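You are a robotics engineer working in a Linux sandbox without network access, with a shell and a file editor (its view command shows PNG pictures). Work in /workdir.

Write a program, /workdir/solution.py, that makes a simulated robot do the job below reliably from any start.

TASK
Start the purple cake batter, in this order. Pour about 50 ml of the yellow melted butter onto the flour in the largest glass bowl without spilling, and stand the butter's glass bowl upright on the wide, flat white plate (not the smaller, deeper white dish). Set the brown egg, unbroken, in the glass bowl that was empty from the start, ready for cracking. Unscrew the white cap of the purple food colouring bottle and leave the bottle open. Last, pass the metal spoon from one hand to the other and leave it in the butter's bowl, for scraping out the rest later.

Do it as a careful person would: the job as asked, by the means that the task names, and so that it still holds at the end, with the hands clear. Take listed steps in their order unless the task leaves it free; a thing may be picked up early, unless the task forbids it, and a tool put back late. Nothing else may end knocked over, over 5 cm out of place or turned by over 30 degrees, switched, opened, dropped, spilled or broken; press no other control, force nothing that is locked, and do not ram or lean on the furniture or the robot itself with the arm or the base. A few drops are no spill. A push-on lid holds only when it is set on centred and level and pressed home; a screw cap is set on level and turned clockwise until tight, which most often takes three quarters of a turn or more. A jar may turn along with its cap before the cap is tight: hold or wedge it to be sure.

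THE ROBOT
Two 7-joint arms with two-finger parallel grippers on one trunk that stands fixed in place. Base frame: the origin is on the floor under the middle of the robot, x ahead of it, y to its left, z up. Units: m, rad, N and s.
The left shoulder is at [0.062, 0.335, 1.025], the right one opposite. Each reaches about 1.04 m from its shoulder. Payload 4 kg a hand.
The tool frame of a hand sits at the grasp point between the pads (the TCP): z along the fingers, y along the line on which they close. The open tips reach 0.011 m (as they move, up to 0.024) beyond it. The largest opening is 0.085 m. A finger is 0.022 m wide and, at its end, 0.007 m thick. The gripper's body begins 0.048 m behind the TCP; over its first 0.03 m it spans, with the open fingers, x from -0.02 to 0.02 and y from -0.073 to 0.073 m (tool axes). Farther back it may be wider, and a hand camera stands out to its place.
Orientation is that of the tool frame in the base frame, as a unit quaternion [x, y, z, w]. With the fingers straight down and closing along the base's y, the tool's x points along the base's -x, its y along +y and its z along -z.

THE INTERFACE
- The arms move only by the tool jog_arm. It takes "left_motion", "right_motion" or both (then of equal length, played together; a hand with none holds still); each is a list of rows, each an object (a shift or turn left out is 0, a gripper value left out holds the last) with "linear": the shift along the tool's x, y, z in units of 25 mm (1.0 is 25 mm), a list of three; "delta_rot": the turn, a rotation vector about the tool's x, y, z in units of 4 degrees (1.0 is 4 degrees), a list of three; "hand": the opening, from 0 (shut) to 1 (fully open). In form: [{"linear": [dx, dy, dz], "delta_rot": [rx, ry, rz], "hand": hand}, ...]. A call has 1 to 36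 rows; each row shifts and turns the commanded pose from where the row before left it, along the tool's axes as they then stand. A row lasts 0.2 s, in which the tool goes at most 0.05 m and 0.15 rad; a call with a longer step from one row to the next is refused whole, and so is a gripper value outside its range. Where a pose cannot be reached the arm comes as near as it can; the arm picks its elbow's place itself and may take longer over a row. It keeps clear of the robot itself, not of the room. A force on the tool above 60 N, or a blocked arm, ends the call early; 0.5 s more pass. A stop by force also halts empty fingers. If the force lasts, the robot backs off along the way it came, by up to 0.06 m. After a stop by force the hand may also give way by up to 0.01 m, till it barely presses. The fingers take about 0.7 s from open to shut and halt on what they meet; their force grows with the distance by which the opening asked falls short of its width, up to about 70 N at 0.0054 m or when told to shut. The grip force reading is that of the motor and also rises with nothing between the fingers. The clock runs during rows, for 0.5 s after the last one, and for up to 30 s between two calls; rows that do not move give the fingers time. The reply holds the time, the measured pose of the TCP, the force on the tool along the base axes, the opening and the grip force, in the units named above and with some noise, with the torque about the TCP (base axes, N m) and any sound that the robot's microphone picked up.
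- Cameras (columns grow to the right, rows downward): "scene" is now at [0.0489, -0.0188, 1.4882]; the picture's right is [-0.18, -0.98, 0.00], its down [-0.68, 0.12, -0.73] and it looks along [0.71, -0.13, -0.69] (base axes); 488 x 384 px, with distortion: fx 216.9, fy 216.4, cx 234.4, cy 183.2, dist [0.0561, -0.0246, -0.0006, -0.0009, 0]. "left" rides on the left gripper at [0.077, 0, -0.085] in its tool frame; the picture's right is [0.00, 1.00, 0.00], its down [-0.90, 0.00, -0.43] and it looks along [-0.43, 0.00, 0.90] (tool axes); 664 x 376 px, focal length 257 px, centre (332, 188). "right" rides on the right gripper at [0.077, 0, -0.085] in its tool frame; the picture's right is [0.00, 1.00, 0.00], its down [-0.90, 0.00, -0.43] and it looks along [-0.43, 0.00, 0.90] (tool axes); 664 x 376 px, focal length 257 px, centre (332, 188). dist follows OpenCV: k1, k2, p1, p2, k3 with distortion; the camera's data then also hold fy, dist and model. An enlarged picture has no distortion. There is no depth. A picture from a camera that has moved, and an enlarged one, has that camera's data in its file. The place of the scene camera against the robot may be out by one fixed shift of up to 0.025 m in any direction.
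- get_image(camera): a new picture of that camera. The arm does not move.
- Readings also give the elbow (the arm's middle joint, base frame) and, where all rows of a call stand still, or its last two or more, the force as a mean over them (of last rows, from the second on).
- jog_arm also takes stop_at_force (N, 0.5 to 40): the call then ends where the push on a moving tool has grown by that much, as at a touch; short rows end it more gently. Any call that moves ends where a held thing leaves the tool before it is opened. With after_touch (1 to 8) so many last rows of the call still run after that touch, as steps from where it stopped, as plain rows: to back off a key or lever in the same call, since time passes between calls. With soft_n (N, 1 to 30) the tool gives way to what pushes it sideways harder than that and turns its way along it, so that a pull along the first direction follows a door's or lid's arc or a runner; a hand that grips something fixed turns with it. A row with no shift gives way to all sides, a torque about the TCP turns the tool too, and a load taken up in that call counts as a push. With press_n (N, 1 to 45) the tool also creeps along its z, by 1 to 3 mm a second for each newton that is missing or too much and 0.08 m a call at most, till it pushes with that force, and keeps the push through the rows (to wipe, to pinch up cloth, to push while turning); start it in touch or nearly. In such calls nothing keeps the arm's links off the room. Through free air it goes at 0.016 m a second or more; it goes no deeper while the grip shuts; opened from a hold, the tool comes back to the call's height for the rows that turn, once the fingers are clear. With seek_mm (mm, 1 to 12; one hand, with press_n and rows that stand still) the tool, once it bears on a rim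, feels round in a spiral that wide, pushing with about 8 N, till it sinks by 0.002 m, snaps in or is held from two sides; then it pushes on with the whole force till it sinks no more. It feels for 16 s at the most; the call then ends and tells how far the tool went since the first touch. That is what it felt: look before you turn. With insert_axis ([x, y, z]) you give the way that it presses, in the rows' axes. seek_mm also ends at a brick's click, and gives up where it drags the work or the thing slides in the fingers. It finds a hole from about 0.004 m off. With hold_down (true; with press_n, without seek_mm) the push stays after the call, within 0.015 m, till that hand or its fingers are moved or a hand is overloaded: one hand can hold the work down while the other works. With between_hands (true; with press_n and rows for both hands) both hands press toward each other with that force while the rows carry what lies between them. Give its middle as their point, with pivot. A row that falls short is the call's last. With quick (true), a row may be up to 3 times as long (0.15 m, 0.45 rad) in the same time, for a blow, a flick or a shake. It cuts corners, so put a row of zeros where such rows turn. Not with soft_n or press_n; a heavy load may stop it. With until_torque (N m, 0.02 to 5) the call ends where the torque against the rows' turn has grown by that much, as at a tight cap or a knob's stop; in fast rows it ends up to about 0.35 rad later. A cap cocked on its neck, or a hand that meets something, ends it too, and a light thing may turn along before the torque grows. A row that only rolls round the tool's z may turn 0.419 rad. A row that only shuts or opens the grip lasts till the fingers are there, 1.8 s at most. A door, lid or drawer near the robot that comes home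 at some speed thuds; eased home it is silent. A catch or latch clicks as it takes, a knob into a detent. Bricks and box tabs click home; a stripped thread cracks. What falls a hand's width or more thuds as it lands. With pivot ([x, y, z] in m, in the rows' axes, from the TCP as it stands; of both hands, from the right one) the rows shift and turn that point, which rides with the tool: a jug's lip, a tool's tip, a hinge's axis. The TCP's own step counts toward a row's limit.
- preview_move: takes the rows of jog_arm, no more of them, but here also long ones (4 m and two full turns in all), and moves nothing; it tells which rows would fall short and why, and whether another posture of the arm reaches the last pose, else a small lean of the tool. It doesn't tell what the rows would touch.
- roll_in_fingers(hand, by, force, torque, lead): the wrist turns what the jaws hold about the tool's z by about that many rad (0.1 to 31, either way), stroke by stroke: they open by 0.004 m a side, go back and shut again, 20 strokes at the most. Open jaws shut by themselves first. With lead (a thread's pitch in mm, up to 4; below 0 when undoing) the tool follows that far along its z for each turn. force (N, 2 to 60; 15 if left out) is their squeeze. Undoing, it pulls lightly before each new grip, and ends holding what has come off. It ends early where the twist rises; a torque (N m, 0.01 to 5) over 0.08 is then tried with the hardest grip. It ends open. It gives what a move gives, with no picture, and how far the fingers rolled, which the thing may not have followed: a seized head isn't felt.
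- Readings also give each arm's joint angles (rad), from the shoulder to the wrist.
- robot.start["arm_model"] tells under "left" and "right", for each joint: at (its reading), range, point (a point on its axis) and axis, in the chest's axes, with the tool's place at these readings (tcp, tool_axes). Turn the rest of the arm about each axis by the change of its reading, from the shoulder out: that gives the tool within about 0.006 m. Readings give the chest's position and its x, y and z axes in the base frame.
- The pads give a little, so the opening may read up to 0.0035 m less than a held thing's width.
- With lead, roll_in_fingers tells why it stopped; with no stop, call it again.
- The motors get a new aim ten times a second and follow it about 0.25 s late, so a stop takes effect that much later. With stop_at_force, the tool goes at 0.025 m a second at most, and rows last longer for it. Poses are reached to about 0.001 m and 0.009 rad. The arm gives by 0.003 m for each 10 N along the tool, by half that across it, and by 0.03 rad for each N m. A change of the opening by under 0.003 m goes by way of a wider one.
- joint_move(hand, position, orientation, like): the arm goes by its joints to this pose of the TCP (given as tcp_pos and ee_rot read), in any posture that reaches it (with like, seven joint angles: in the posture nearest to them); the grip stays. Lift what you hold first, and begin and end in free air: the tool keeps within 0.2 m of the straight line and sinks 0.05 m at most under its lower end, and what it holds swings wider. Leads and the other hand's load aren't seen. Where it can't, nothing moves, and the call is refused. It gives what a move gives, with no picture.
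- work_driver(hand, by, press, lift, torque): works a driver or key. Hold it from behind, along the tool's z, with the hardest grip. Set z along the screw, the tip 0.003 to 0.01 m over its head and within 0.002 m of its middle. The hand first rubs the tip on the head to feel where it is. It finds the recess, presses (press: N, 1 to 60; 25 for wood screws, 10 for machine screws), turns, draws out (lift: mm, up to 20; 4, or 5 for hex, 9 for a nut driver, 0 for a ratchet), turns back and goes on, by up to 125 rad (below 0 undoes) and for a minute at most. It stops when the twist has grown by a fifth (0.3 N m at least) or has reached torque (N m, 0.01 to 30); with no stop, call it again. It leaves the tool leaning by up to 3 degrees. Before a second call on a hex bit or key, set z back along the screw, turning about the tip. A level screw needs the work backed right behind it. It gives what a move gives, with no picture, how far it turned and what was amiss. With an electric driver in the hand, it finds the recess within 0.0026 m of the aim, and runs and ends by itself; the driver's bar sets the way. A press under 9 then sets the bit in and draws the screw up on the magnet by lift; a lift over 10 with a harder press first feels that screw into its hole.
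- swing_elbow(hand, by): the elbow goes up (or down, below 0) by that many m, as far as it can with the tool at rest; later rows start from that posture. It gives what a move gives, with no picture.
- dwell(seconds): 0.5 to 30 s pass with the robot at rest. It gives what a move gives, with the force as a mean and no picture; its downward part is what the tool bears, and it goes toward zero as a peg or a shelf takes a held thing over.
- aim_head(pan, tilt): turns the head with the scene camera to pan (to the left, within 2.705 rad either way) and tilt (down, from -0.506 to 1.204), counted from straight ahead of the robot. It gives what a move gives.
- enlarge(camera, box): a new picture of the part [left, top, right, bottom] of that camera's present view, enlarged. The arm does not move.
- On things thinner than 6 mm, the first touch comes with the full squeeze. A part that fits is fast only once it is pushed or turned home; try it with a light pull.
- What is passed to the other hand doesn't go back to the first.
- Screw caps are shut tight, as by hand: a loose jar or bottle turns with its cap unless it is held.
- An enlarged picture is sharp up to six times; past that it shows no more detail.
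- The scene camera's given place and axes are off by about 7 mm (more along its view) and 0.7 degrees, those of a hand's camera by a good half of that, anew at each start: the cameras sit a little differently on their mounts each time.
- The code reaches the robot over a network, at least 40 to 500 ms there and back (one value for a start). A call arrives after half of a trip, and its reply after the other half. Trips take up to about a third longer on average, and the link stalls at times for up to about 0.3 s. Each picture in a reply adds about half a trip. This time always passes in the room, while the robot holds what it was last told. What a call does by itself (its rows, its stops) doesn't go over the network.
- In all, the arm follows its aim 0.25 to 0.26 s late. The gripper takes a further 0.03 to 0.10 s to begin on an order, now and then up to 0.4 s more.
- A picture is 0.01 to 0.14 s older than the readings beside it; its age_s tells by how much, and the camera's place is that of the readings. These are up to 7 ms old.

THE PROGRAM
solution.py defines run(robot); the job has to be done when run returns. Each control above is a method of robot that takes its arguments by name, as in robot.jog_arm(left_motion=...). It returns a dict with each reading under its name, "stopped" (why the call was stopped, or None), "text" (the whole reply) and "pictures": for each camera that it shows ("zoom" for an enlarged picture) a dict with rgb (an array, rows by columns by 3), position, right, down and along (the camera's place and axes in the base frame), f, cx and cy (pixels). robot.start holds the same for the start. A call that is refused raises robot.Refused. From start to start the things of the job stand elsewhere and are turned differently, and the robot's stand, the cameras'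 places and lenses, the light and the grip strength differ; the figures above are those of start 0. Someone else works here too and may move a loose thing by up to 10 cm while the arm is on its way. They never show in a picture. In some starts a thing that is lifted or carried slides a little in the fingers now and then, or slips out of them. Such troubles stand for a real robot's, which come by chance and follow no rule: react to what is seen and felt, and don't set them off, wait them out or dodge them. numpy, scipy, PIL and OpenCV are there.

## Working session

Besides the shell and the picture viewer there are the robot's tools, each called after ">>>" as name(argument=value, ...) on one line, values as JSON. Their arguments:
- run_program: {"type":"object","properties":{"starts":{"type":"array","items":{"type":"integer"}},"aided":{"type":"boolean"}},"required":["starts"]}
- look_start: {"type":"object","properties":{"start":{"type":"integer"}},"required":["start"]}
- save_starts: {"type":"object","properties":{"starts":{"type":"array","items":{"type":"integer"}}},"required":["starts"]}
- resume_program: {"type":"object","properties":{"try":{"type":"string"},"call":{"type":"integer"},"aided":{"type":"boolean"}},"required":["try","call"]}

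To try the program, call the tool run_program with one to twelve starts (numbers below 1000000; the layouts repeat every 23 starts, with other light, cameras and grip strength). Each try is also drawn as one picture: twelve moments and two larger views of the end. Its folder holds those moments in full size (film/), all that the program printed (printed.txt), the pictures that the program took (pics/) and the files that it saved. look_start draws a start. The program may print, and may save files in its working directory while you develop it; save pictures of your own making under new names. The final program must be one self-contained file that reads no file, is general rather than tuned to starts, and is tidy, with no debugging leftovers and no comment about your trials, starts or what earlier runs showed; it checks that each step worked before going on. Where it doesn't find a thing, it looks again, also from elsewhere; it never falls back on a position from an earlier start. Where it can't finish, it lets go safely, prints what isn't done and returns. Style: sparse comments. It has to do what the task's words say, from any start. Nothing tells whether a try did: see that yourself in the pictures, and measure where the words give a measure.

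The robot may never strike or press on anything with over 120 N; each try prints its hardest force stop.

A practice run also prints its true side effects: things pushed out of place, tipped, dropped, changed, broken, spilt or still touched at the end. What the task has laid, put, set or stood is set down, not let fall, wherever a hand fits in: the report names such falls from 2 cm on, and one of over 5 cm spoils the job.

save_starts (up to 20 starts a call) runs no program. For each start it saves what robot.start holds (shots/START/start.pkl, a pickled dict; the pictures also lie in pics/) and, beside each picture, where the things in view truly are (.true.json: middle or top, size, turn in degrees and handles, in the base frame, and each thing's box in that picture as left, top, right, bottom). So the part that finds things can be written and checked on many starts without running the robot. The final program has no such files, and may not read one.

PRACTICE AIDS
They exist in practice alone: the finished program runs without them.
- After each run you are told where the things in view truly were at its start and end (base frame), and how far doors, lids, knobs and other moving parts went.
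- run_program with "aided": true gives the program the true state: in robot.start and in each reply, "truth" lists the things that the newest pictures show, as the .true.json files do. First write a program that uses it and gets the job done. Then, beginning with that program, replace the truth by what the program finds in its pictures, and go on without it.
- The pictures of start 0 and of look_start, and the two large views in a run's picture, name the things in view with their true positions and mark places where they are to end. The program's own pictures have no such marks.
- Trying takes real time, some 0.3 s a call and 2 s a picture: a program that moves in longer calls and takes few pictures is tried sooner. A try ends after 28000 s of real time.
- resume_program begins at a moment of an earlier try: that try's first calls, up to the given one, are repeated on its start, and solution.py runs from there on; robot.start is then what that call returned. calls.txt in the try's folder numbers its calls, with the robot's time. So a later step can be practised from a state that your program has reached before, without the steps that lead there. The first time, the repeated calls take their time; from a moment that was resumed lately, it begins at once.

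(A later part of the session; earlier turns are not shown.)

```bash
cd /workdir && ls -la . dev dev/src runs && cat dev/build.py dev/dbg.py && cat dev/src/a_geom.py dev/src/b_rig.py
```

```text
.:
total 60
drwxr-xr-x  7 agent agent  4096 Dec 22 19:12 .
drwxr-xr-x 22 root  root   4096 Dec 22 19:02 ..
drwxr-xr-x  3 agent agent  4096 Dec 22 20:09 dev
drwxr-xr-x  2 agent agent  4096 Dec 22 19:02 pics
drwxr-xr-x 17 agent agent  4096 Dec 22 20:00 runs
drwxr-xr-x 14 agent agent  4096 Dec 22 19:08 shots
-rw-r--r--  1 agent agent 31785 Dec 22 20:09 solution.py
drwxr-xr-x  3 agent agent  4096 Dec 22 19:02 start0

dev:
total 980
drwxr-xr-x 3 agent agent   4096 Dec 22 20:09 .
drwxr-xr-x 7 agent agent   4096 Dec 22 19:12 ..
-rw-r--r-- 1 agent agent    423 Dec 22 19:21 build.py
-rw-r--r-- 1 agent agent   1816 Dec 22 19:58 dbg.py
-rw-r--r-- 1 agent agent   1964 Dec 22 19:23 e1.py
-rw-r--r-- 1 agent agent   1489 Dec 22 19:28 e2.py
-rw-r--r-- 1 agent agent   3274 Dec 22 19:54 e3.py
-rw-r--r-- 1 agent agent   3493 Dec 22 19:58 e4.py
-rw-r--r-- 1 agent agent 900410 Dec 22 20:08 m.png
-rw-r--r-- 1 agent agent    926 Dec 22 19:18 mont.py
-rw-r--r-- 1 agent agent  31785 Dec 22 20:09 sol.py
drwxr-xr-x 2 agent agent   4096 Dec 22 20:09 src
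-rw-r--r-- 1 agent agent    692 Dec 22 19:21 t1.py
-rw-r--r-- 1 agent agent   1059 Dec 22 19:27 t2.py
-rw-r--r-- 1 agent agent    745 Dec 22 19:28 t3.py
-rw-r--r-- 1 agent agent   3116 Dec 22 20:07 t4.py
-rw-r--r-- 1 agent agent   2100 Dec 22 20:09 t5.py
-rw-r--r-- 1 agent agent    841 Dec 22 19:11 truth.py
-rw-r--r-- 1 agent agent    678 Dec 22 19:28 vis.py

dev/src:
total 44
drwxr-xr-x 2 agent agent  4096 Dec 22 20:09 .
drwxr-xr-x 3 agent agent  4096 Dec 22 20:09 ..
-rw-r--r-- 1 agent agent  7243 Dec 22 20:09 a_geom.py
-rw-r--r-- 1 agent agent  2470 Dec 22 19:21 b_rig.py
-rw-r--r-- 1 agent agent 11899 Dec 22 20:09 c_view.py
-rw-r--r-- 1 agent agent 10173 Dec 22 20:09 d_things.py

runs:
total 68
drwxr-xr-x 17 agent agent 4096 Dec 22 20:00 .
drwxr-xr-x  7 agent agent 4096 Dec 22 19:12 ..
drwxr-xr-x  3 agent agent 4096 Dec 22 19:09 002_start1
drwxr-xr-x  4 agent agent 4096 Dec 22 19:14 003_start0
drwxr-xr-x  4 agent agent 4096 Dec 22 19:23 004_start0
drwxr-xr-x  4 agent agent 4096 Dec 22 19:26 005_start0
drwxr-xr-x  4 agent agent 4096 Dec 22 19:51 006_start0
drwxr-xr-x  4 agent agent 4096 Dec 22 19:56 007_start0
drwxr-xr-x  4 agent agent 4096 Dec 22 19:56 007_start3
drwxr-xr-x  4 agent agent 4096 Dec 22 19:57 007_start4
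drwxr-xr-x  4 agent agent 4096 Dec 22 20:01 008_start1
drwxr-xr-x  4 agent agent 4096 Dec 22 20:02 008_start10
drwxr-xr-x  4 agent agent 4096 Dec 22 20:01 008_start2
drwxr-xr-x  4 agent agent 4096 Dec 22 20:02 008_start3
drwxr-xr-x  4 agent agent 4096 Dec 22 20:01 008_start5
drwxr-xr-x  4 agent agent 4096 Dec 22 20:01 008_start6
drwxr-xr-x  4 agent agent 4096 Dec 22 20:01 008_start8
import sys,glob
parts=sorted(glob.glob('/workdir/dev/src/*.py'))
exp=sys.argv[1] if len(sys.argv)>1 else None
s=''.join(open(p).read() for p in parts)
if exp: s+='\n\n'+open('/workdir/dev/dbg.py').read()+'\n\n'+open(exp).read()
open('/workdir/solution.py','w').write(s)
open('/workdir/dev/sol.py','w').write(''.join(open(p).read() for p in parts))
compile(s,'solution.py','exec')
print('built',len(s.splitlines()),'lines')
import builtins as _b, pickle as _pk, traceback as _tb
def print(*a):
    with open('log.txt','a') as f: _b.print(*a,file=f)
np.set_printoptions(precision=4, suppress=True, linewidth=200)
def truth(rig, name):
    for t in rig.state.get('truth', []):
        if t['name'] == name: return t
def show(rig, hand, tag=''):
    s=rig.state
    print(f"[{tag}] t={s['time_s']} {hand} p={s[hand+'_tcp_pos']} q={s[hand+'_joint angles']} F={s[hand+'_contact_force']} T={s[hand+'_torque']} open={s[hand+'_opening']} gf={s[hand+'_grip_force']} stop={s.get('stopped')}")
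def extra(reply):
    return [l for l in reply['text'].split('\n') if not l.startswith(('left joints','right joints','left_','right_','time_s','chest','head pan'))]
def hop(rig, hand, goal):
    qs=rig.chain[hand].postures(goal)
    q=max(qs,key=rig.chain[hand].margin)
    rig.swing(hand,goal,q)
    show(rig,hand,'hop')
def snap(rig,cam): return View(rig.call('get_image',camera=cam)['pictures'][cam],rig.mount[cam])
def zoom_at(rig,cam,view,p,half):
    u,v=view.project(np.array(p)); W,H=view.size; r=half/view.pixel_size(np.array(p))
    return View(rig.call('enlarge',camera=cam,box=[int(max(0,u-r*W/H)),int(max(0,v-r)),int(min(W,u+r*W/H)),int(min(H,v+r))])['pictures']['zoom'],rig.mount[cam])
def tr(rig,*names):
    for t in rig.state.get('truth',[]):
        if t['name'] in names: print('    truth',{k:v for k,v in t.items() if k!='size'})
import time as _time
_call=Rig.call
def _timed(self,name,**a):
    t=_time.time(); s=self.state['time_s']; r=_call(self,name,**a)
    with open('wall.txt','a') as f: f.write(f"{_time.strftime('%H:%M:%S')} {name} sim {self.state['time_s']-s:.1f} wall {_time.time()-t:.1f}\n")
    with open('calls.pkl','ab') as f: _pk.dump((name,a,{k:v for k,v in r.items() if k!='pictures'}),f)
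    return r
Rig.call=_timed
"""Start the cake batter: pour the butter, place the egg, open the colouring, hand over the spoon."""
import itertools
from dataclasses import dataclass
from functools import cached_property

import cv2
import numpy as np
from scipy import ndimage
from scipy.optimize import least_squares
from scipy.spatial.transform import Rotation

X, Y, Z = np.eye(3)
HANDS = ("left", "right")
deg = np.radians


class Trouble(Exception):
    """A step that could not be done."""


# ---------------------------------------------------------------- geometry

def unit(v):
    v = np.asarray(v, float)
    return v / np.linalg.norm(v)


def norm(v):
    return float(np.linalg.norm(v))


def heading(angle):
    return np.array([np.cos(angle), np.sin(angle), 0.0])


def bearing(v):
    return float(np.arctan2(v[1], v[0]))


def wrap(angle):
    return (angle + np.pi) % (2 * np.pi) - np.pi


def at_height(p, z):
    return np.array([p[0], p[1], z])


def turn(vector):
    return cv2.Rodrigues(np.asarray(vector, float))[0]


def turn_of(matrix):
    return Rotation.from_matrix(matrix).as_rotvec()


def angle_between(a, b):
    return float(np.arccos(np.clip(unit(a) @ unit(b), -1, 1)))


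def axes(z, x):
    """Rotation with this z axis and its x axis as near to x as can be."""
    z = unit(z)
    x = unit(x - (x @ z) * z)
    return np.column_stack([x, np.cross(z, x), z])


def downward(yaw, lean=0.0):
    """Fingers down, camera side toward yaw; lean swings the fingertips toward the camera side."""
    return axes(-Z * np.cos(lean) + heading(yaw) * np.sin(lean), heading(yaw) * np.cos(lean) + Z * np.sin(lean))


@dataclass
class Pose:
    p: np.ndarray
    R: np.ndarray

    def __matmul__(self, other):
        return Pose(self.p + self.R @ other.p, self.R @ other.R)

    def inverse(self):
        return Pose(-self.R.T @ self.p, self.R.T)

    def apply(self, points):
        return np.asarray(points) @ self.R.T + self.p

    def shifted(self, by):
        return Pose(self.p + by, self.R)

    def backed(self, distance):
        return self.shifted(-distance * self.R[:, 2])

    def raised_to(self, z):
        return Pose(at_height(self.p, z), self.R)

    def turned(self, vector, about=None):
        about = self.p if about is None else about
        R = turn(vector)
        return Pose(about + R @ (self.p - about), R @ self.R)

    def toward(self, other, share):
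        return Pose(self.p + share * (other.p - self.p), self.R @ turn(share * turn_of(self.R.T @ other.R)))

    def gap(self, other):
        return norm(other.p - self.p), norm(turn_of(self.R.T @ other.R))


def sample_path(poses, step, step_angle, ease=0):
    """Poses along a polyline, at most one step apart, gathering and losing speed over `ease` rows."""
    lengths = [max(d / step, a / step_angle, 1e-6) for d, a in (u.gap(v) for u, v in zip(poses, poses[1:]))]
    marks = np.concatenate([[0], np.cumsum(lengths)])
    for count in itertools.count(max(1, int(np.ceil(marks[-1] - 1e-3)))):
        rows = np.arange(1, count + 1)
        speeds = np.minimum(1, np.minimum(rows, rows[::-1]) / (ease + 1))
        if speeds.sum() >= marks[-1] - 1e-3:
            break
    path = []
    for s in np.cumsum(speeds) / speeds.sum() * marks[-1]:
        k = min(np.searchsorted(marks, s, side="right") - 1, len(lengths) - 1)
        path.append(poses[k].toward(poses[k + 1], (s - marks[k]) / lengths[k]))
    return path


class Chain:
    """Kinematics of one arm."""

    def __init__(self, model, chest):
        self.q0 = np.array(model["at"])
        self.low, self.high = np.array(model["range"]).T
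        self.points = chest.apply(model["point"])
        self.axes = np.array(model["axis"]) @ chest.R.T
        self.axes /= np.linalg.norm(self.axes, axis=1, keepdims=True)
        tool = np.array(model["tool_axes"])
        self.tool = chest @ Pose(np.array(model["tcp"]), axes(tool[2], tool[0]))
        self.shoulder = self.points[1]
        self.sense = np.sign(self.axes[0, 2])

    def forward(self, q):
        R, t = np.eye(3), np.zeros(3)
        points, directions = np.empty((7, 3)), np.empty((7, 3))
        for i in range(7):
            points[i], directions[i] = R @ self.points[i] + t, R @ self.axes[i]
            step = turn(directions[i] * (q[i] - self.q0[i]))
            R, t = step @ R, step @ (t - points[i]) + points[i]
        return Pose(t, R) @ self.tool, points, directions

    def solve(self, goal, q, settle=0.0, rounds=40):
        """Joint angles near q that reach the goal, or None; settle draws the elbow up meanwhile."""
        q = np.array(q, float)
        for k in range(rounds):
            pose, points, directions = self.forward(q)
            error = np.concatenate([goal.p - pose.p, 0.3 * turn_of(goal.R @ pose.R.T)])
            pull = settle if k < rounds // 2 else 0.0
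            if not pull and norm(error) < 5e-4:
                return q
            J = np.vstack([np.cross(directions, pose.p - points).T, 0.3 * directions.T])
            inverse = J.T @ np.linalg.inv(J @ J.T + 4e-4 * np.eye(6))
            dq = inverse @ error
            if pull:
                dq += (np.eye(7) - inverse @ J) @ (-pull * q * [0, 0, 1, 0, 0.1, 0, 0])
            q = np.clip(q + dq * min(1, 0.5 / (np.abs(dq).max() + 1e-9)), self.low, self.high)
        return None

    def margin(self, q):
        """Room left to the joints' limits and to a stretched elbow, in rad."""
        return float(min((q - self.low).min(), (self.high - q).min(), q[3] - 0.15))

    def postures(self, goal):
        """Elbow-up postures that reach the goal, one for each way of the wrist."""
        wrist = goal.backed(norm(self.tool.p - self.points[5])).p
        upper, lower = norm(self.points[3] - self.points[1]), norm(self.points[5] - self.points[3])
        span = wrist - self.shoulder
        reach = norm(span)
        if not abs(upper - lower) + 0.05 < reach < upper + lower:
            return []
        bend = np.arccos((reach ** 2 - upper ** 2 - lower ** 2) / (2 * upper * lower))
        slope = np.arccos(span[2] / reach) - np.arcsin(lower * np.sin(bend) / reach)
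        q = np.array([self.sense * bearing(span), slope, 0, bend, 0, 0, 0])
        straight, _, directions = self.forward(q)
        forearm = straight.R[:, 2]
        found = []
        for sign in (1, -1):
            pivot = sign * np.cross(forearm, goal.R[:, 2]) + 1e-6 * directions[5]
            q[4] = np.arctan2(np.cross(directions[5], pivot) @ directions[4], directions[5] @ pivot)
            q[5], q[6] = sign * angle_between(forearm, goal.R[:, 2]), 0
            bent, _, bent_directions = self.forward(q)
            q[6] = turn_of(goal.R @ bent.R.T) @ bent_directions[6]
            solved = self.solve(goal, np.clip(q, self.low, self.high))
            if solved is not None:
                found.append(solved)
        return found

    def track(self, q, poses):
        """Joint angles along a path of poses, or None where it leaves the arm's reach."""
        track = []
        for pose in poses:
            following = self.solve(pose, q, rounds=15)
            if following is None or np.abs(following - q).max() > 1.0:
                return None
            q = following
            track.append(q)
        return track


# ---------------------------------------------------------------- the robot

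FULL_OPENING = 0.085
ROW_SHIFT, ROW_TURN = 0.025, deg(4)


class Rig:
    """The robot's controls in terms of poses."""

    def __init__(self, robot):
        self.robot = robot
        self.state = dict(robot.start)
        chest = Pose(np.array(self.state["chest position"]), np.array(self.state["chest axes"]).T)
        self.chain = {hand: Chain(self.state["arm_model"][hand], chest) for hand in HANDS}
        self.mount = {name: Pose(np.zeros(3), np.eye(3)) for name in HANDS + ("scene",)}

    def call(self, name, **arguments):
        reply = getattr(self.robot, name)(**arguments)
        self.state.update(reply)
        return reply

    def pose(self, hand):
        return Pose(np.array(self.state[hand + "_tcp_pos"]), Rotation.from_quat(self.state[hand + "_ee_rot"]).as_matrix())

    def joints(self, hand):
        return np.array(self.state[hand + "_joint angles"])

    def opening(self, hand):
        return self.state[hand + "_opening"]

    def squeeze(self, hand):
        return self.state[hand + "_grip_force"]

    @staticmethod
    def rows(start, path):
        steps = [a.inverse() @ b for a, b in zip([start] + path, path)]
        return [{"linear": (s.p / ROW_SHIFT).tolist(), "delta_rot": (turn_of(s.R) / ROW_TURN).tolist()} for s in steps]

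    def jog(self, hand, rows, **options):
        return self.call("jog_arm", **{hand + "_motion": rows}, **options)

    def move(self, hand, *goals, speed=0.2, spin=0.65, ease=1, **options):
        """Go through the poses on straight lines; returns why the robot stopped early, if it did."""
        start = self.pose(hand)
        rows = self.rows(start, sample_path([start, *goals], 0.2 * speed, 0.2 * spin, ease))
        for first in range(0, len(rows), 36):
            reply = self.jog(hand, rows[first:first + 36], **options)
            if reply["stopped"]:
                return reply["stopped"]
        return None

    def grip(self, hand, width):
        self.jog(hand, [{"hand": float(np.clip(width / FULL_OPENING, 0, 1))}])
        return self.opening(hand)

    def weigh(self, hand, seconds):
        return np.array(self.call("dwell", seconds=seconds)[hand + "_mean force"])

    def swing(self, hand, goal, like):
        self.call("joint_move", hand=hand, position=goal.p.tolist(),
                  orientation=Rotation.from_matrix(goal.R).as_quat().tolist(), like=list(map(float, like)))
```

```bash
cd /workdir && cat dev/src/c_view.py dev/src/d_things.py
```

```text
# ---------------------------------------------------------------- pictures

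class View:
    """A picture with its camera; mount is the camera's measured offset from its given place."""

    def __init__(self, picture, mount=None, name=None, spheres=()):
        self.name = name
        self.rgb = np.asarray(picture["rgb"], np.float32)
        self.given = Pose(np.array(picture["position"]), axes(picture["along"], np.array(picture["right"])))
        self.mount = mount or Pose(np.zeros(3), np.eye(3))
        self.focal = np.array([picture["f"], picture.get("fy", picture["f"])])
        self.centre = np.array([picture["cx"], picture["cy"]]) - 0.5
        self.dist = np.array(picture.get("dist", np.zeros(5)))
        self.size = np.array(self.rgb.shape[1::-1])
        self.spheres = spheres

    @property
    def camera(self):
        return self.given @ self.mount

    def project(self, points):
        local = self.camera.inverse().apply(points)
        depth = np.maximum(local[..., 2], 1e-3)
        x, y = np.clip(local[..., 0] / depth, -3, 3), np.clip(local[..., 1] / depth, -3, 3)
        k1, k2, p1, p2, k3 = self.dist
        rr = np.minimum(x * x + y * y, 3.0)
        gain = 1 + rr * (k1 + rr * (k2 + rr * k3))
        bent = [x * gain + 2 * p1 * x * y + p2 * (rr + 2 * x * x), y * gain + p1 * (rr + 2 * y * y) + 2 * p2 * x * y]
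        return np.stack(bent, -1) * self.focal + self.centre

    def rays(self, pixels):
        flat = (np.reshape(pixels, (-1, 2)) - self.centre) / self.focal
        if self.dist.any():
            flat = cv2.undistortPoints(flat[:, None], np.eye(3), self.dist).reshape(-1, 2)
        rays = np.column_stack([flat, np.ones(len(flat))]) @ self.camera.R.T
        return rays / np.linalg.norm(rays, axis=1, keepdims=True)

    def on_plane(self, pixels, point, normal=Z):
        rays, eye = self.rays(pixels), self.camera.p
        return eye + rays * (((point - eye) @ normal) / (rays @ normal))[:, None]

    def pixel_size(self, point):
        return max(float((point - self.camera.p) @ self.camera.R[:, 2]), 0.02) / self.focal[0]

    @staticmethod
    def read(image, pixels):
        grid = np.asarray(pixels, np.float32)
        grid = grid.reshape(-1, *grid.shape[-2:])
        values = cv2.remap(image, grid[..., 0], grid[..., 1], cv2.INTER_LINEAR, borderMode=cv2.BORDER_REPLICATE)
        return values.reshape(pixels.shape[:-1] + image.shape[2:])

    @cached_property
    def unhidden(self):
        """1 where the robot itself is not in the way."""
        mask = np.ones(self.rgb.shape[:2], np.float32)
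        for *centre, radius in self.spheres:
            ray = np.array(centre) - self.camera.p
            if ray @ self.camera.R[:, 2] > 1.3 * radius and norm(ray) > 0.045:
                outline = self.project(circle(np.array(centre), radius, ray, 16))
                cv2.fillConvexPoly(mask, outline.round().astype(np.int32), 0)
        mask[[0, -1]] = mask[:, [0, -1]] = 0
        return mask

    def shows(self, pixels):
        return self.read(self.unhidden, pixels) > 0.99

    @cached_property
    def smooth(self):
        return np.moveaxis(cv2.GaussianBlur(self.rgb, (0, 0), 0.7), 2, 0)

    @cached_property
    def table_colour(self):
        r, g, b = self.smooth
        table = (r > g) & (g - b > 0.22 * r) & (r - g < 1.2 * (g - b)) & (r > 50)
        return np.median(self.smooth[:, table], 1) if table.sum() > 200 else np.array([220.0, 170, 70])

    @cached_property
    def plain(self):
        """0 on the yellow table, 1 on white, metal and purple."""
        (r, g, b), (tr, tg, tb) = self.smooth, self.table_colour
        return 1 - np.clip((g - b) / (self.smooth.max(0) + 8) / ((tg - tb) / (tr + 8)), 0, 1.2)

    @cached_property
    def red(self):
        """0 on the table and on grey, above it on the egg, below it on butter."""
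        (r, g, b), (tr, tg, tb) = self.smooth, self.table_colour
        return ((r - g) - (tr - tg) / (tg - tb) * (g - b)) / (self.smooth.max(0) + 20)

    @cached_property
    def purple(self):
        r, g, b = self.smooth
        return (b > 1.3 * g + 10) & (r > 1.15 * g + 4) & (r < 1.35 * b)


def circle(centre, radius, normal=Z, count=120):
    frame = axes(normal, X if abs(unit(normal)[0]) < 0.9 else Y)
    angles = np.arange(count) * 2 * np.pi / count
    return centre + radius * (np.outer(np.cos(angles), frame[:, 0]) + np.outer(np.sin(angles), frame[:, 1]))


def lathe(profile, count=40):
    """Points of a solid of revolution from (height, radius) pairs."""
    return np.vstack([circle(height * Z, radius, count=count) for height, radius in profile])


def hull(pixels):
    return pixels[cv2.convexHull(pixels.astype(np.float32), returnPoints=False)[:, 0]]


def area(polygon):
    following = np.roll(polygon, -1, 0)
    return 0.5 * np.sum(polygon[:, 0] * following[:, 1] - polygon[:, 1] * following[:, 0])


def spaced(polygon, count):
    closed = np.vstack([polygon, polygon[:1]])
    marks = np.concatenate([[0], np.cumsum(np.linalg.norm(np.diff(closed, axis=0), axis=1))])
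    at = np.arange(count) / count * marks[-1]
    return np.column_stack([np.interp(at, marks, closed[:, 0]), np.interp(at, marks, closed[:, 1])])


def outward(outline):
    along = np.roll(outline, -1, 0) - np.roll(outline, 1, 0)
    normals = np.column_stack([along[:, 1], -along[:, 0]]) * np.sign(area(outline))
    return normals / (np.linalg.norm(normals, axis=1, keepdims=True) + 1e-9)


def distance_outside(pixels, polygon):
    """Signed distance of pixels from a polygon."""
    sides = np.roll(polygon, -1, 0) - polygon
    offsets = pixels[:, None] - polygon
    share = np.clip(np.sum(offsets * sides, 2) / (np.sum(sides * sides, 1) + 1e-12), 0, 1)
    distances = np.linalg.norm(offsets - share[..., None] * sides, axis=2)
    rows, nearest = np.arange(len(pixels)), distances.argmin(1)
    side = offsets[rows, nearest, 0] * sides[nearest, 1] - offsets[rows, nearest, 1] * sides[nearest, 0]
    return distances[rows, nearest] * np.sign(side * area(polygon))


def peaks(response, offsets):
    """Place and height of each row's highest value, between samples."""
    rows = np.arange(len(response))
    k = np.clip(np.argmax(response, 1), 1, response.shape[1] - 2)
    a, b, c = response[rows, k - 1], response[rows, k], response[rows, k + 1]
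    shift = np.clip(0.5 * (a - c) / np.minimum(a - 2 * b + c, -1e-9), -1, 1)
    return offsets[k] + shift * (offsets[1] - offsets[0]), np.where((b >= a) & (b >= c), b, 0)


def profiles(view, image, outline, reach, width):
    """The image across an outline, in steps of a third of the width (pixels)."""
    normals = outward(outline)
    offsets = np.arange(-reach - 4 * width, reach + 4 * width, width / 3)
    across = view.read(image, outline[:, None] + offsets[:, None] * normals[:, None])
    return ndimage.gaussian_filter1d(across, 2.2, axis=1), offsets, normals


def rim_points(view, centre, radius, normal, reach):
    """Pixels on the dark line of a glass rim, within reach (m) of the given circle."""
    scale = view.pixel_size(centre)
    outline = view.project(circle(centre, radius, normal))
    across, offsets, normals = profiles(view, view.rgb[..., 0], outline, reach / scale, max(0.0013 / scale, 0.9))
    before, after = np.roll(across, 8, 1), np.roll(across, -8, 1)
    sides = np.minimum(before, after)
    depth = np.where(sides > across, (0.5 * (before + after) - across) / (sides + 25), 0)
    found, strength = peaks(depth[:, 10:-10], offsets[10:-10])
    pixels = outline + found[:, None] * normals
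    return pixels[(strength > 0.05) & view.shows(pixels)]


def circle_misses(view, pixels, centre, radius, normal=Z):
    """How far, in m, the rays through these pixels pass by a circle."""
    normal = unit(normal)
    spokes = view.on_plane(pixels, centre, normal) - centre
    lengths = np.linalg.norm(spokes, axis=1)
    across = np.cross(view.rays(pixels), np.cross(normal, spokes))
    across /= np.linalg.norm(across, axis=1, keepdims=True)
    return (lengths - radius) * np.abs(np.sum(across * spokes, 1)) / lengths


def fit_rim(view, rim, x, reaches):
    """Fits rim(x) -> (centre, radius, normal) to a dark rim; returns x and the pixels that agree."""
    x = np.array(x, float)
    tolerance = max(0.0009, 0.7 * view.pixel_size(rim(x)[0]))
    for reach in reaches:
        pixels = rim_points(view, *rim(x), reach)
        if len(pixels) < 20:
            return x, pixels[:0]
        fit = least_squares(lambda v: circle_misses(view, pixels, *rim(v)), x, loss="cauchy",
                            f_scale=max(reach / 8, tolerance / 2), max_nfev=30)
        x = fit.x
    return x, pixels[np.abs(fit.fun) < tolerance]


def fit_outline(views, feature, floor, outlines, x, place, reaches, stiffness=0.0):
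    """Fits outlines(view, x) -> polygons to where the feature falls off; returns x and the share that agrees."""
    start = x = np.array(x, float)
    scales = [view.pixel_size(place) for view in views]

    def misses(v, edges):
        found = [np.min([distance_outside(pixels, polygon) for polygon in outlines(view, v)], 0) * scale
                 for view, scale, pixels in zip(views, scales, edges) if len(pixels)]
        return np.concatenate(found + [stiffness * (v - start)])

    for reach in reaches:
        edges, sought = [], 0
        for view, scale in zip(views, scales):
            polygons, found = outlines(view, x), []
            for polygon in polygons:
                outline = spaced(polygon, 100 // len(polygons))
                free = np.min([distance_outside(outline, other) for other in polygons], 0) > -1.5
                free &= view.shows(outline)
                across, offsets, normals = profiles(view, feature(view), outline, reach / scale, max(0.0006 / scale, 1))
                fall = np.roll(across, 4, 1) - np.roll(across, -4, 1)
                shift, strength = peaks(fall[:, 10:-10], offsets[10:-10])
                found.append((outline + shift[:, None] * normals)[free & (strength > floor)])
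                sought += free.sum()
            edges.append(np.vstack(found))
        if sum(map(len, edges)) < 15:
            return x, 0.0
        tolerance = max(0.001, 0.8 * max(scales))
        fit = least_squares(misses, x, args=(edges,), loss="cauchy", f_scale=max(reach / 5, tolerance / 2),
                            diff_step=None, x_scale="jac", max_nfev=15)
        x = fit.x
    return x, np.sum(np.abs(fit.fun[:-len(x)]) < tolerance) / max(sought, 50)


class Plan:
    """A view laid flat on a level plane."""
    CELL = 0.002

    def __init__(self, view, height, near, span):
        xs, ys = (np.arange(c - s, c + s, self.CELL) for c, s in zip(near, np.broadcast_to(span, 2)))
        self.points = np.stack([*np.meshgrid(xs, ys, indexing="ij"), np.full((len(xs), len(ys)), height)], -1)
        self.view, self.pixels = view, view.project(self.points)
        self.seen = view.shows(self.pixels).astype(np.float32)

    def read(self, image):
        return self.view.read(image, self.pixels)

    def mean(self, flat, inner, outer, least=0.55):
        """The mean over a ring about each point; nan where too little of the ring is seen."""
        size = int(outer / self.CELL) + 1
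        radii = np.hypot(*np.mgrid[-size:size + 1, -size:size + 1]) * self.CELL
        ring = ((radii >= inner) & (radii <= outer)).astype(np.float32)
        total, weight = (cv2.filter2D(a, -1, ring / ring.sum(), borderType=cv2.BORDER_CONSTANT)
                         for a in (flat * self.seen, self.seen))
        return np.where(weight > least, total / np.maximum(weight, least), np.nan)

    def best(self, score, count, floor):
        score = np.nan_to_num(score, nan=-9)
        rows, columns = np.nonzero((score == ndimage.maximum_filter(score, 15)) & (score > floor))
        order = np.argsort(-score[rows, columns])[:count]
        return self.points[rows[order], columns[order]]


# ---------------------------------------------------------------- finding the things

WORKTOP = (np.array([0.62, 0.0]), np.array([0.45, 0.8]))
RIMS = {"butter": (0.0595, 0.056), "empty": (0.0683, 0.060), "mixing": (0.0986, 0.089)}
PLATE_RADIUS, PLATE_HEIGHT = 0.099, 0.019
EGG_WIDTH, EGG_LENGTH = 0.043, 0.057
EGG = lathe([(t * EGG_LENGTH / 2 + 0.002, EGG_WIDTH / 2 * np.sqrt(1 - t * t) * (0.995 - 0.11 * t))
             for t in np.sin(np.linspace(-1.5, 1.5, 17))], 28)
BOTTLE = lathe([(0.001, 0.015), (0.004, 0.0165), (0.066, 0.0165), (0.073, 0.0145), (0.079, 0.011)])
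CAP_FOOT, CAP_HEIGHT, CAP_RADIUS = 0.083, 0.016, 0.012
CAP = lathe([(0, CAP_RADIUS), (CAP_HEIGHT - 0.001, CAP_RADIUS), (CAP_HEIGHT, CAP_RADIUS - 0.001)])
# Along the spoon, half its width there, and the height of its edge as it lies.
SPOON_SIDE = np.array([[-94.5, 2, 2], [-90, 5.3, 2.5], [-60, 5.5, 6], [-20, 4, 10], [15, 3, 15], [27, 3.5, 15],
                       [33, 7, 12], [40, 14, 11.5], [50, 18, 11], [60, 19.5, 11], [70, 18, 11], [80, 14.5, 11],
                       [90, 8, 11], [94.5, 3, 11]]) / 1000
SPOON = np.vstack([SPOON_SIDE, SPOON_SIDE[::-1] * [1, -1, 1]])
SPOON_SCOOP = 0.062


def region(near, span):
    return WORKTOP if near is None else (near[:2], span)


def content(view, name, rim):
    """Whether a bowl's inside looks as it should."""
    pixels = view.project(np.vstack([circle(rim - (RIMS[name][1] - 0.016) * Z, r, count=30) for r in (0.01, 0.02, 0.03)]))
    pixels = pixels[view.shows(pixels)]
    if len(pixels) < 20:
        return False
    red, plain = view.read(view.red, pixels), view.read(view.plain, pixels)
    if name == "butter":
        return np.percentile(red, 25) < -0.04 or np.median(plain) < 0.5
    return name == "mixing" or np.percentile(plain, 25) < 0.6


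def find_bowl(view, name, floor, near=None, slack=0.012):
    """The centre of a glass bowl's rim and the pixels on it; floor is the height that it stands on."""
    radius, height = RIMS[name]
    dark = view.smooth[0]
    width = 2 * int(0.003 / view.pixel_size(at_height(region(near, 0)[0], floor)) + 1.5) + 1
    bright = cv2.morphologyEx(dark, cv2.MORPH_CLOSE, np.ones((width, width), np.uint8))
    lines = np.minimum((bright - dark) / (bright + 25), 0.2)
    found = []
    for level in floor + height + np.linspace(-slack, slack, 3):
        plan = Plan(view, level, *region(near, radius + 0.16))
        flat = plan.read(lines)
        score = plan.mean(flat, radius - 0.0025, radius + 0.0025, 0.4) - plan.mean(flat, radius + 0.007, radius + 0.011, 0.3)
        for guess in plan.best(score, 3, 0.01):
            centre, pixels = fit_rim(view, lambda x: (x, radius, Z), guess, (0.008, 0.004, 0.003))
            if len(pixels) > 50 and abs(centre[2] - floor - height) < slack + 0.004 and content(view, name, centre):
                found.append((centre, pixels))
    return max(found, key=lambda f: len(f[1]), default=None)


def find_plate(view, table, near=None):
    plan = Plan(view, table + PLATE_HEIGHT, *region(near, 0.28))
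    flat = plan.read(view.plain)
    white = flat * (plan.read(view.smooth[1]) > 0.55 * view.table_colour[1])
    score = plan.mean(white, 0.075, 0.094, 0.4) - plan.mean(flat, 0.105, 0.115, 0.35)
    found = []
    for guess in plan.best(score, 3, 0.3):
        x, support = fit_outline([view], lambda v: v.plain, 0.15,
                                 lambda v, x: [v.project(circle(at_height(x, guess[2]), PLATE_RADIUS, count=48))],
                                 guess[:2], guess, (0.01, 0.005))
        rim = view.project(circle(at_height(x, guess[2]), PLATE_RADIUS))
        close = fall_near(view, view.plain, rim, 0.004 / view.pixel_size(guess))
        if close > 0.6:
            found.append((close + support, at_height(x, table)))
    return max(found, key=lambda f: f[0], default=(0, None))[1]


def fall_near(view, image, outline, width):
    """The share of a seen outline where the image is clearly higher inside than outside."""
    step = outward(outline) * width
    seen = view.shows(outline + step) & view.shows(outline - step)
    fall = view.read(image, outline - step) - view.read(image, outline + step)
    return np.sum(fall[seen] > 0.25) / max(seen.sum(), 0.4 * len(outline))


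def blobs(mask, least):
    count, labels, stats, centres = cv2.connectedComponentsWithStats(mask.astype(np.uint8))
    return [(centres[k], stats[k, cv2.CC_STAT_AREA]) for k in range(1, count) if stats[k, cv2.CC_STAT_AREA] >= least]


def within(point, near, span=0.2):
    centre, span = region(near, span)
    return bool(np.all(np.abs(point[:2] - centre) < span))


def egg_pose(x, table):
    """An egg that stands (x, y) or lies (x, y, heading)."""
    if len(x) == 2:
        return Pose(at_height(x, table + EGG_LENGTH / 2 - 0.002), np.eye(3))
    return Pose(at_height(x, table + EGG_WIDTH / 2), axes(heading(x[2]), Z))


def egg_blobs(view):
    brown = (view.red > 0.13) & (view.smooth[2] < 1.1 * view.smooth[1]) & (view.smooth[0] > 45)
    return blobs(ndimage.binary_opening(brown, iterations=2), 40)


def find_egg(view, table, near=None):
    found = []
    for pixel, size in egg_blobs(view):
        guess = view.on_plane(pixel, (table + 0.025) * Z)[0]
        expected = abs(area(hull(view.project(EGG + guess))))
        if not (within(guess, near) and 0.4 < size / expected < 1.7):
            continue
        for start in [guess[:2]] + [[*guess[:2], a] for a in np.arange(4) * np.pi / 2]:
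            x, support = fit_outline([view], lambda v: np.minimum(v.red, 0.3), 0.04,
                                     lambda v, x: [hull(v.project(egg_pose(x, table).apply(EGG)))],
                                     start, guess, (0.008, 0.004, 0.003))
            found.append((support + 0.08 * (len(x) == 2), egg_pose(x, table)))
            if support > 0.85:
                break
    support, pose = max(found, key=lambda f: f[0], default=(0, None))
    return pose if support > 0.55 else None


def find_bottle(view, table, near=None, capped=True):
    """The middle of the purple bottle's foot."""
    parts = [BOTTLE, CAP + CAP_FOOT * Z] if capped else [BOTTLE]
    purple = ndimage.binary_opening(view.purple)
    found = []
    for pixel, size in blobs(purple, 25):
        guess = view.on_plane(pixel, (table + 0.058) * Z)[0]
        if not (within(guess, near) and 1.2e-4 < size * view.pixel_size(guess) ** 2 < 5e-3):
            continue
        shifts = np.mgrid[-0.03:0.031:0.004, -0.03:0.031:0.004].reshape(2, -1).T
        feet = at_height(guess, table) + np.column_stack([shifts, np.zeros(len(shifts))])
        pixels = view.project(feet[:, None] + np.vstack(parts)[::3] * [0.8, 0.8, 1])
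        foot = feet[np.argmax(np.mean(view.read(view.plain, pixels) * view.shows(pixels), 1)
                              + 0.3 * np.mean(view.read(purple.astype(np.float32), pixels), 1))]
        x, support = fit_outline([view], lambda v: v.plain, 0.15,
                                 lambda v, x: [hull(v.project(part + at_height(x, table))) for part in parts],
                                 foot[:2], guess, (0.005, 0.003, 0.002))
        found.append((support, at_height(x, table)))
    support, foot = max(found, key=lambda f: f[0], default=(0, None))
    return foot if support > 0.35 else None


def lying(x, floor):
    return Pose(at_height(x, floor), turn(x[2] * Z))


def find_spoon(view, table, near=None):
    """The pose of the lying spoon: its middle on the table, x toward its scoop."""
    plan = Plan(view, table + 0.011, *region(near, 0.26))
    flat = plan.read(view.plain)
    scoops = plan.best(plan.mean(flat, 0, 0.014) - plan.mean(flat, 0.036, 0.044, 0.4), 10, 0.15)
    angles = np.arange(180) * 2 * np.pi / 180
    along = np.linspace(-0.085, 0.015, 20)
    line = np.column_stack([along - SPOON_SCOOP, 0 * along, np.interp(along, SPOON_SIDE[:, 0], SPOON_SIDE[:, 2]) - 0.011])
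    turns = np.array([turn(a * Z) for a in angles])
    guesses = []
    for scoop in scoops:
        pixels = [view.project(scoop + np.einsum("aij,nj->ani", turns, line + side * Y)) for side in (0, -0.011, 0.011)]
        middle, left, right = (view.read(view.plain, p) for p in pixels)
        score = np.mean(np.clip(middle - np.maximum(left, right), 0, 0.5) * view.shows(pixels[0]), 1)
        guesses.append((score.max(), [*(scoop - SPOON_SCOOP * heading(angles[score.argmax()]))[:2], angles[score.argmax()]]))
    found = []
    for score, guess in sorted(guesses, key=lambda g: -g[0])[:3]:
        if score > 0.06:
            x, support = fit_outline([view], lambda v: v.plain, 0.1, lambda v, x: [v.project(lying(x, table).apply(SPOON))],
                                     guess, at_height(guess, table), (0.005, 0.004, 0.003))
            found.append((support, lying(x, table)))
    support, pose = max(found, key=lambda f: f[0], default=(0, None))
    return pose if support > 0.5 else None


def calibrate(sightings, table):
    """Each camera's offset and the table's height, from (view, bowl, centre, pixels) of rims seen from several sides."""
    cameras = sorted({view.name for view, *_ in sightings})
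    bowls = sorted({bowl for _, bowl, *_ in sightings})
    places = [np.mean([c[:2] for _, b, c, _ in sightings if b == bowl], 0) for bowl in bowls]
    spread = np.concatenate([[0.02] * 3 + [0.012] * 3 if c == "scene" else [0.004] * 3 + [0.007] * 3 for c in cameras])

    def unpack(x):
        mounts = {c: Pose(m[:3], turn(m[3:])) for c, m in zip(cameras, x[1:1 + len(spread)].reshape(-1, 6))}
        return x[0], mounts, dict(zip(bowls, x[1 + len(spread):].reshape(-1, 2)))

    def misses(x):
        height, mounts, centres = unpack(x)
        found = []
        for view, bowl, _, pixels in sightings:
            view.mount = mounts[view.name]
            radius, rise = RIMS[bowl[0]]
            found.append(circle_misses(view, pixels[::2], at_height(centres[bowl], height + rise), radius) / 0.0006)
        return np.concatenate(found + [x[1:1 + len(spread)] / spread, [(height - table) / 0.001]])

    fit = least_squares(misses, np.concatenate([[table], 0 * spread, *places]), loss="soft_l1", x_scale="jac", max_nfev=60)
    misses(fit.x)
    return unpack(fit.x)
```

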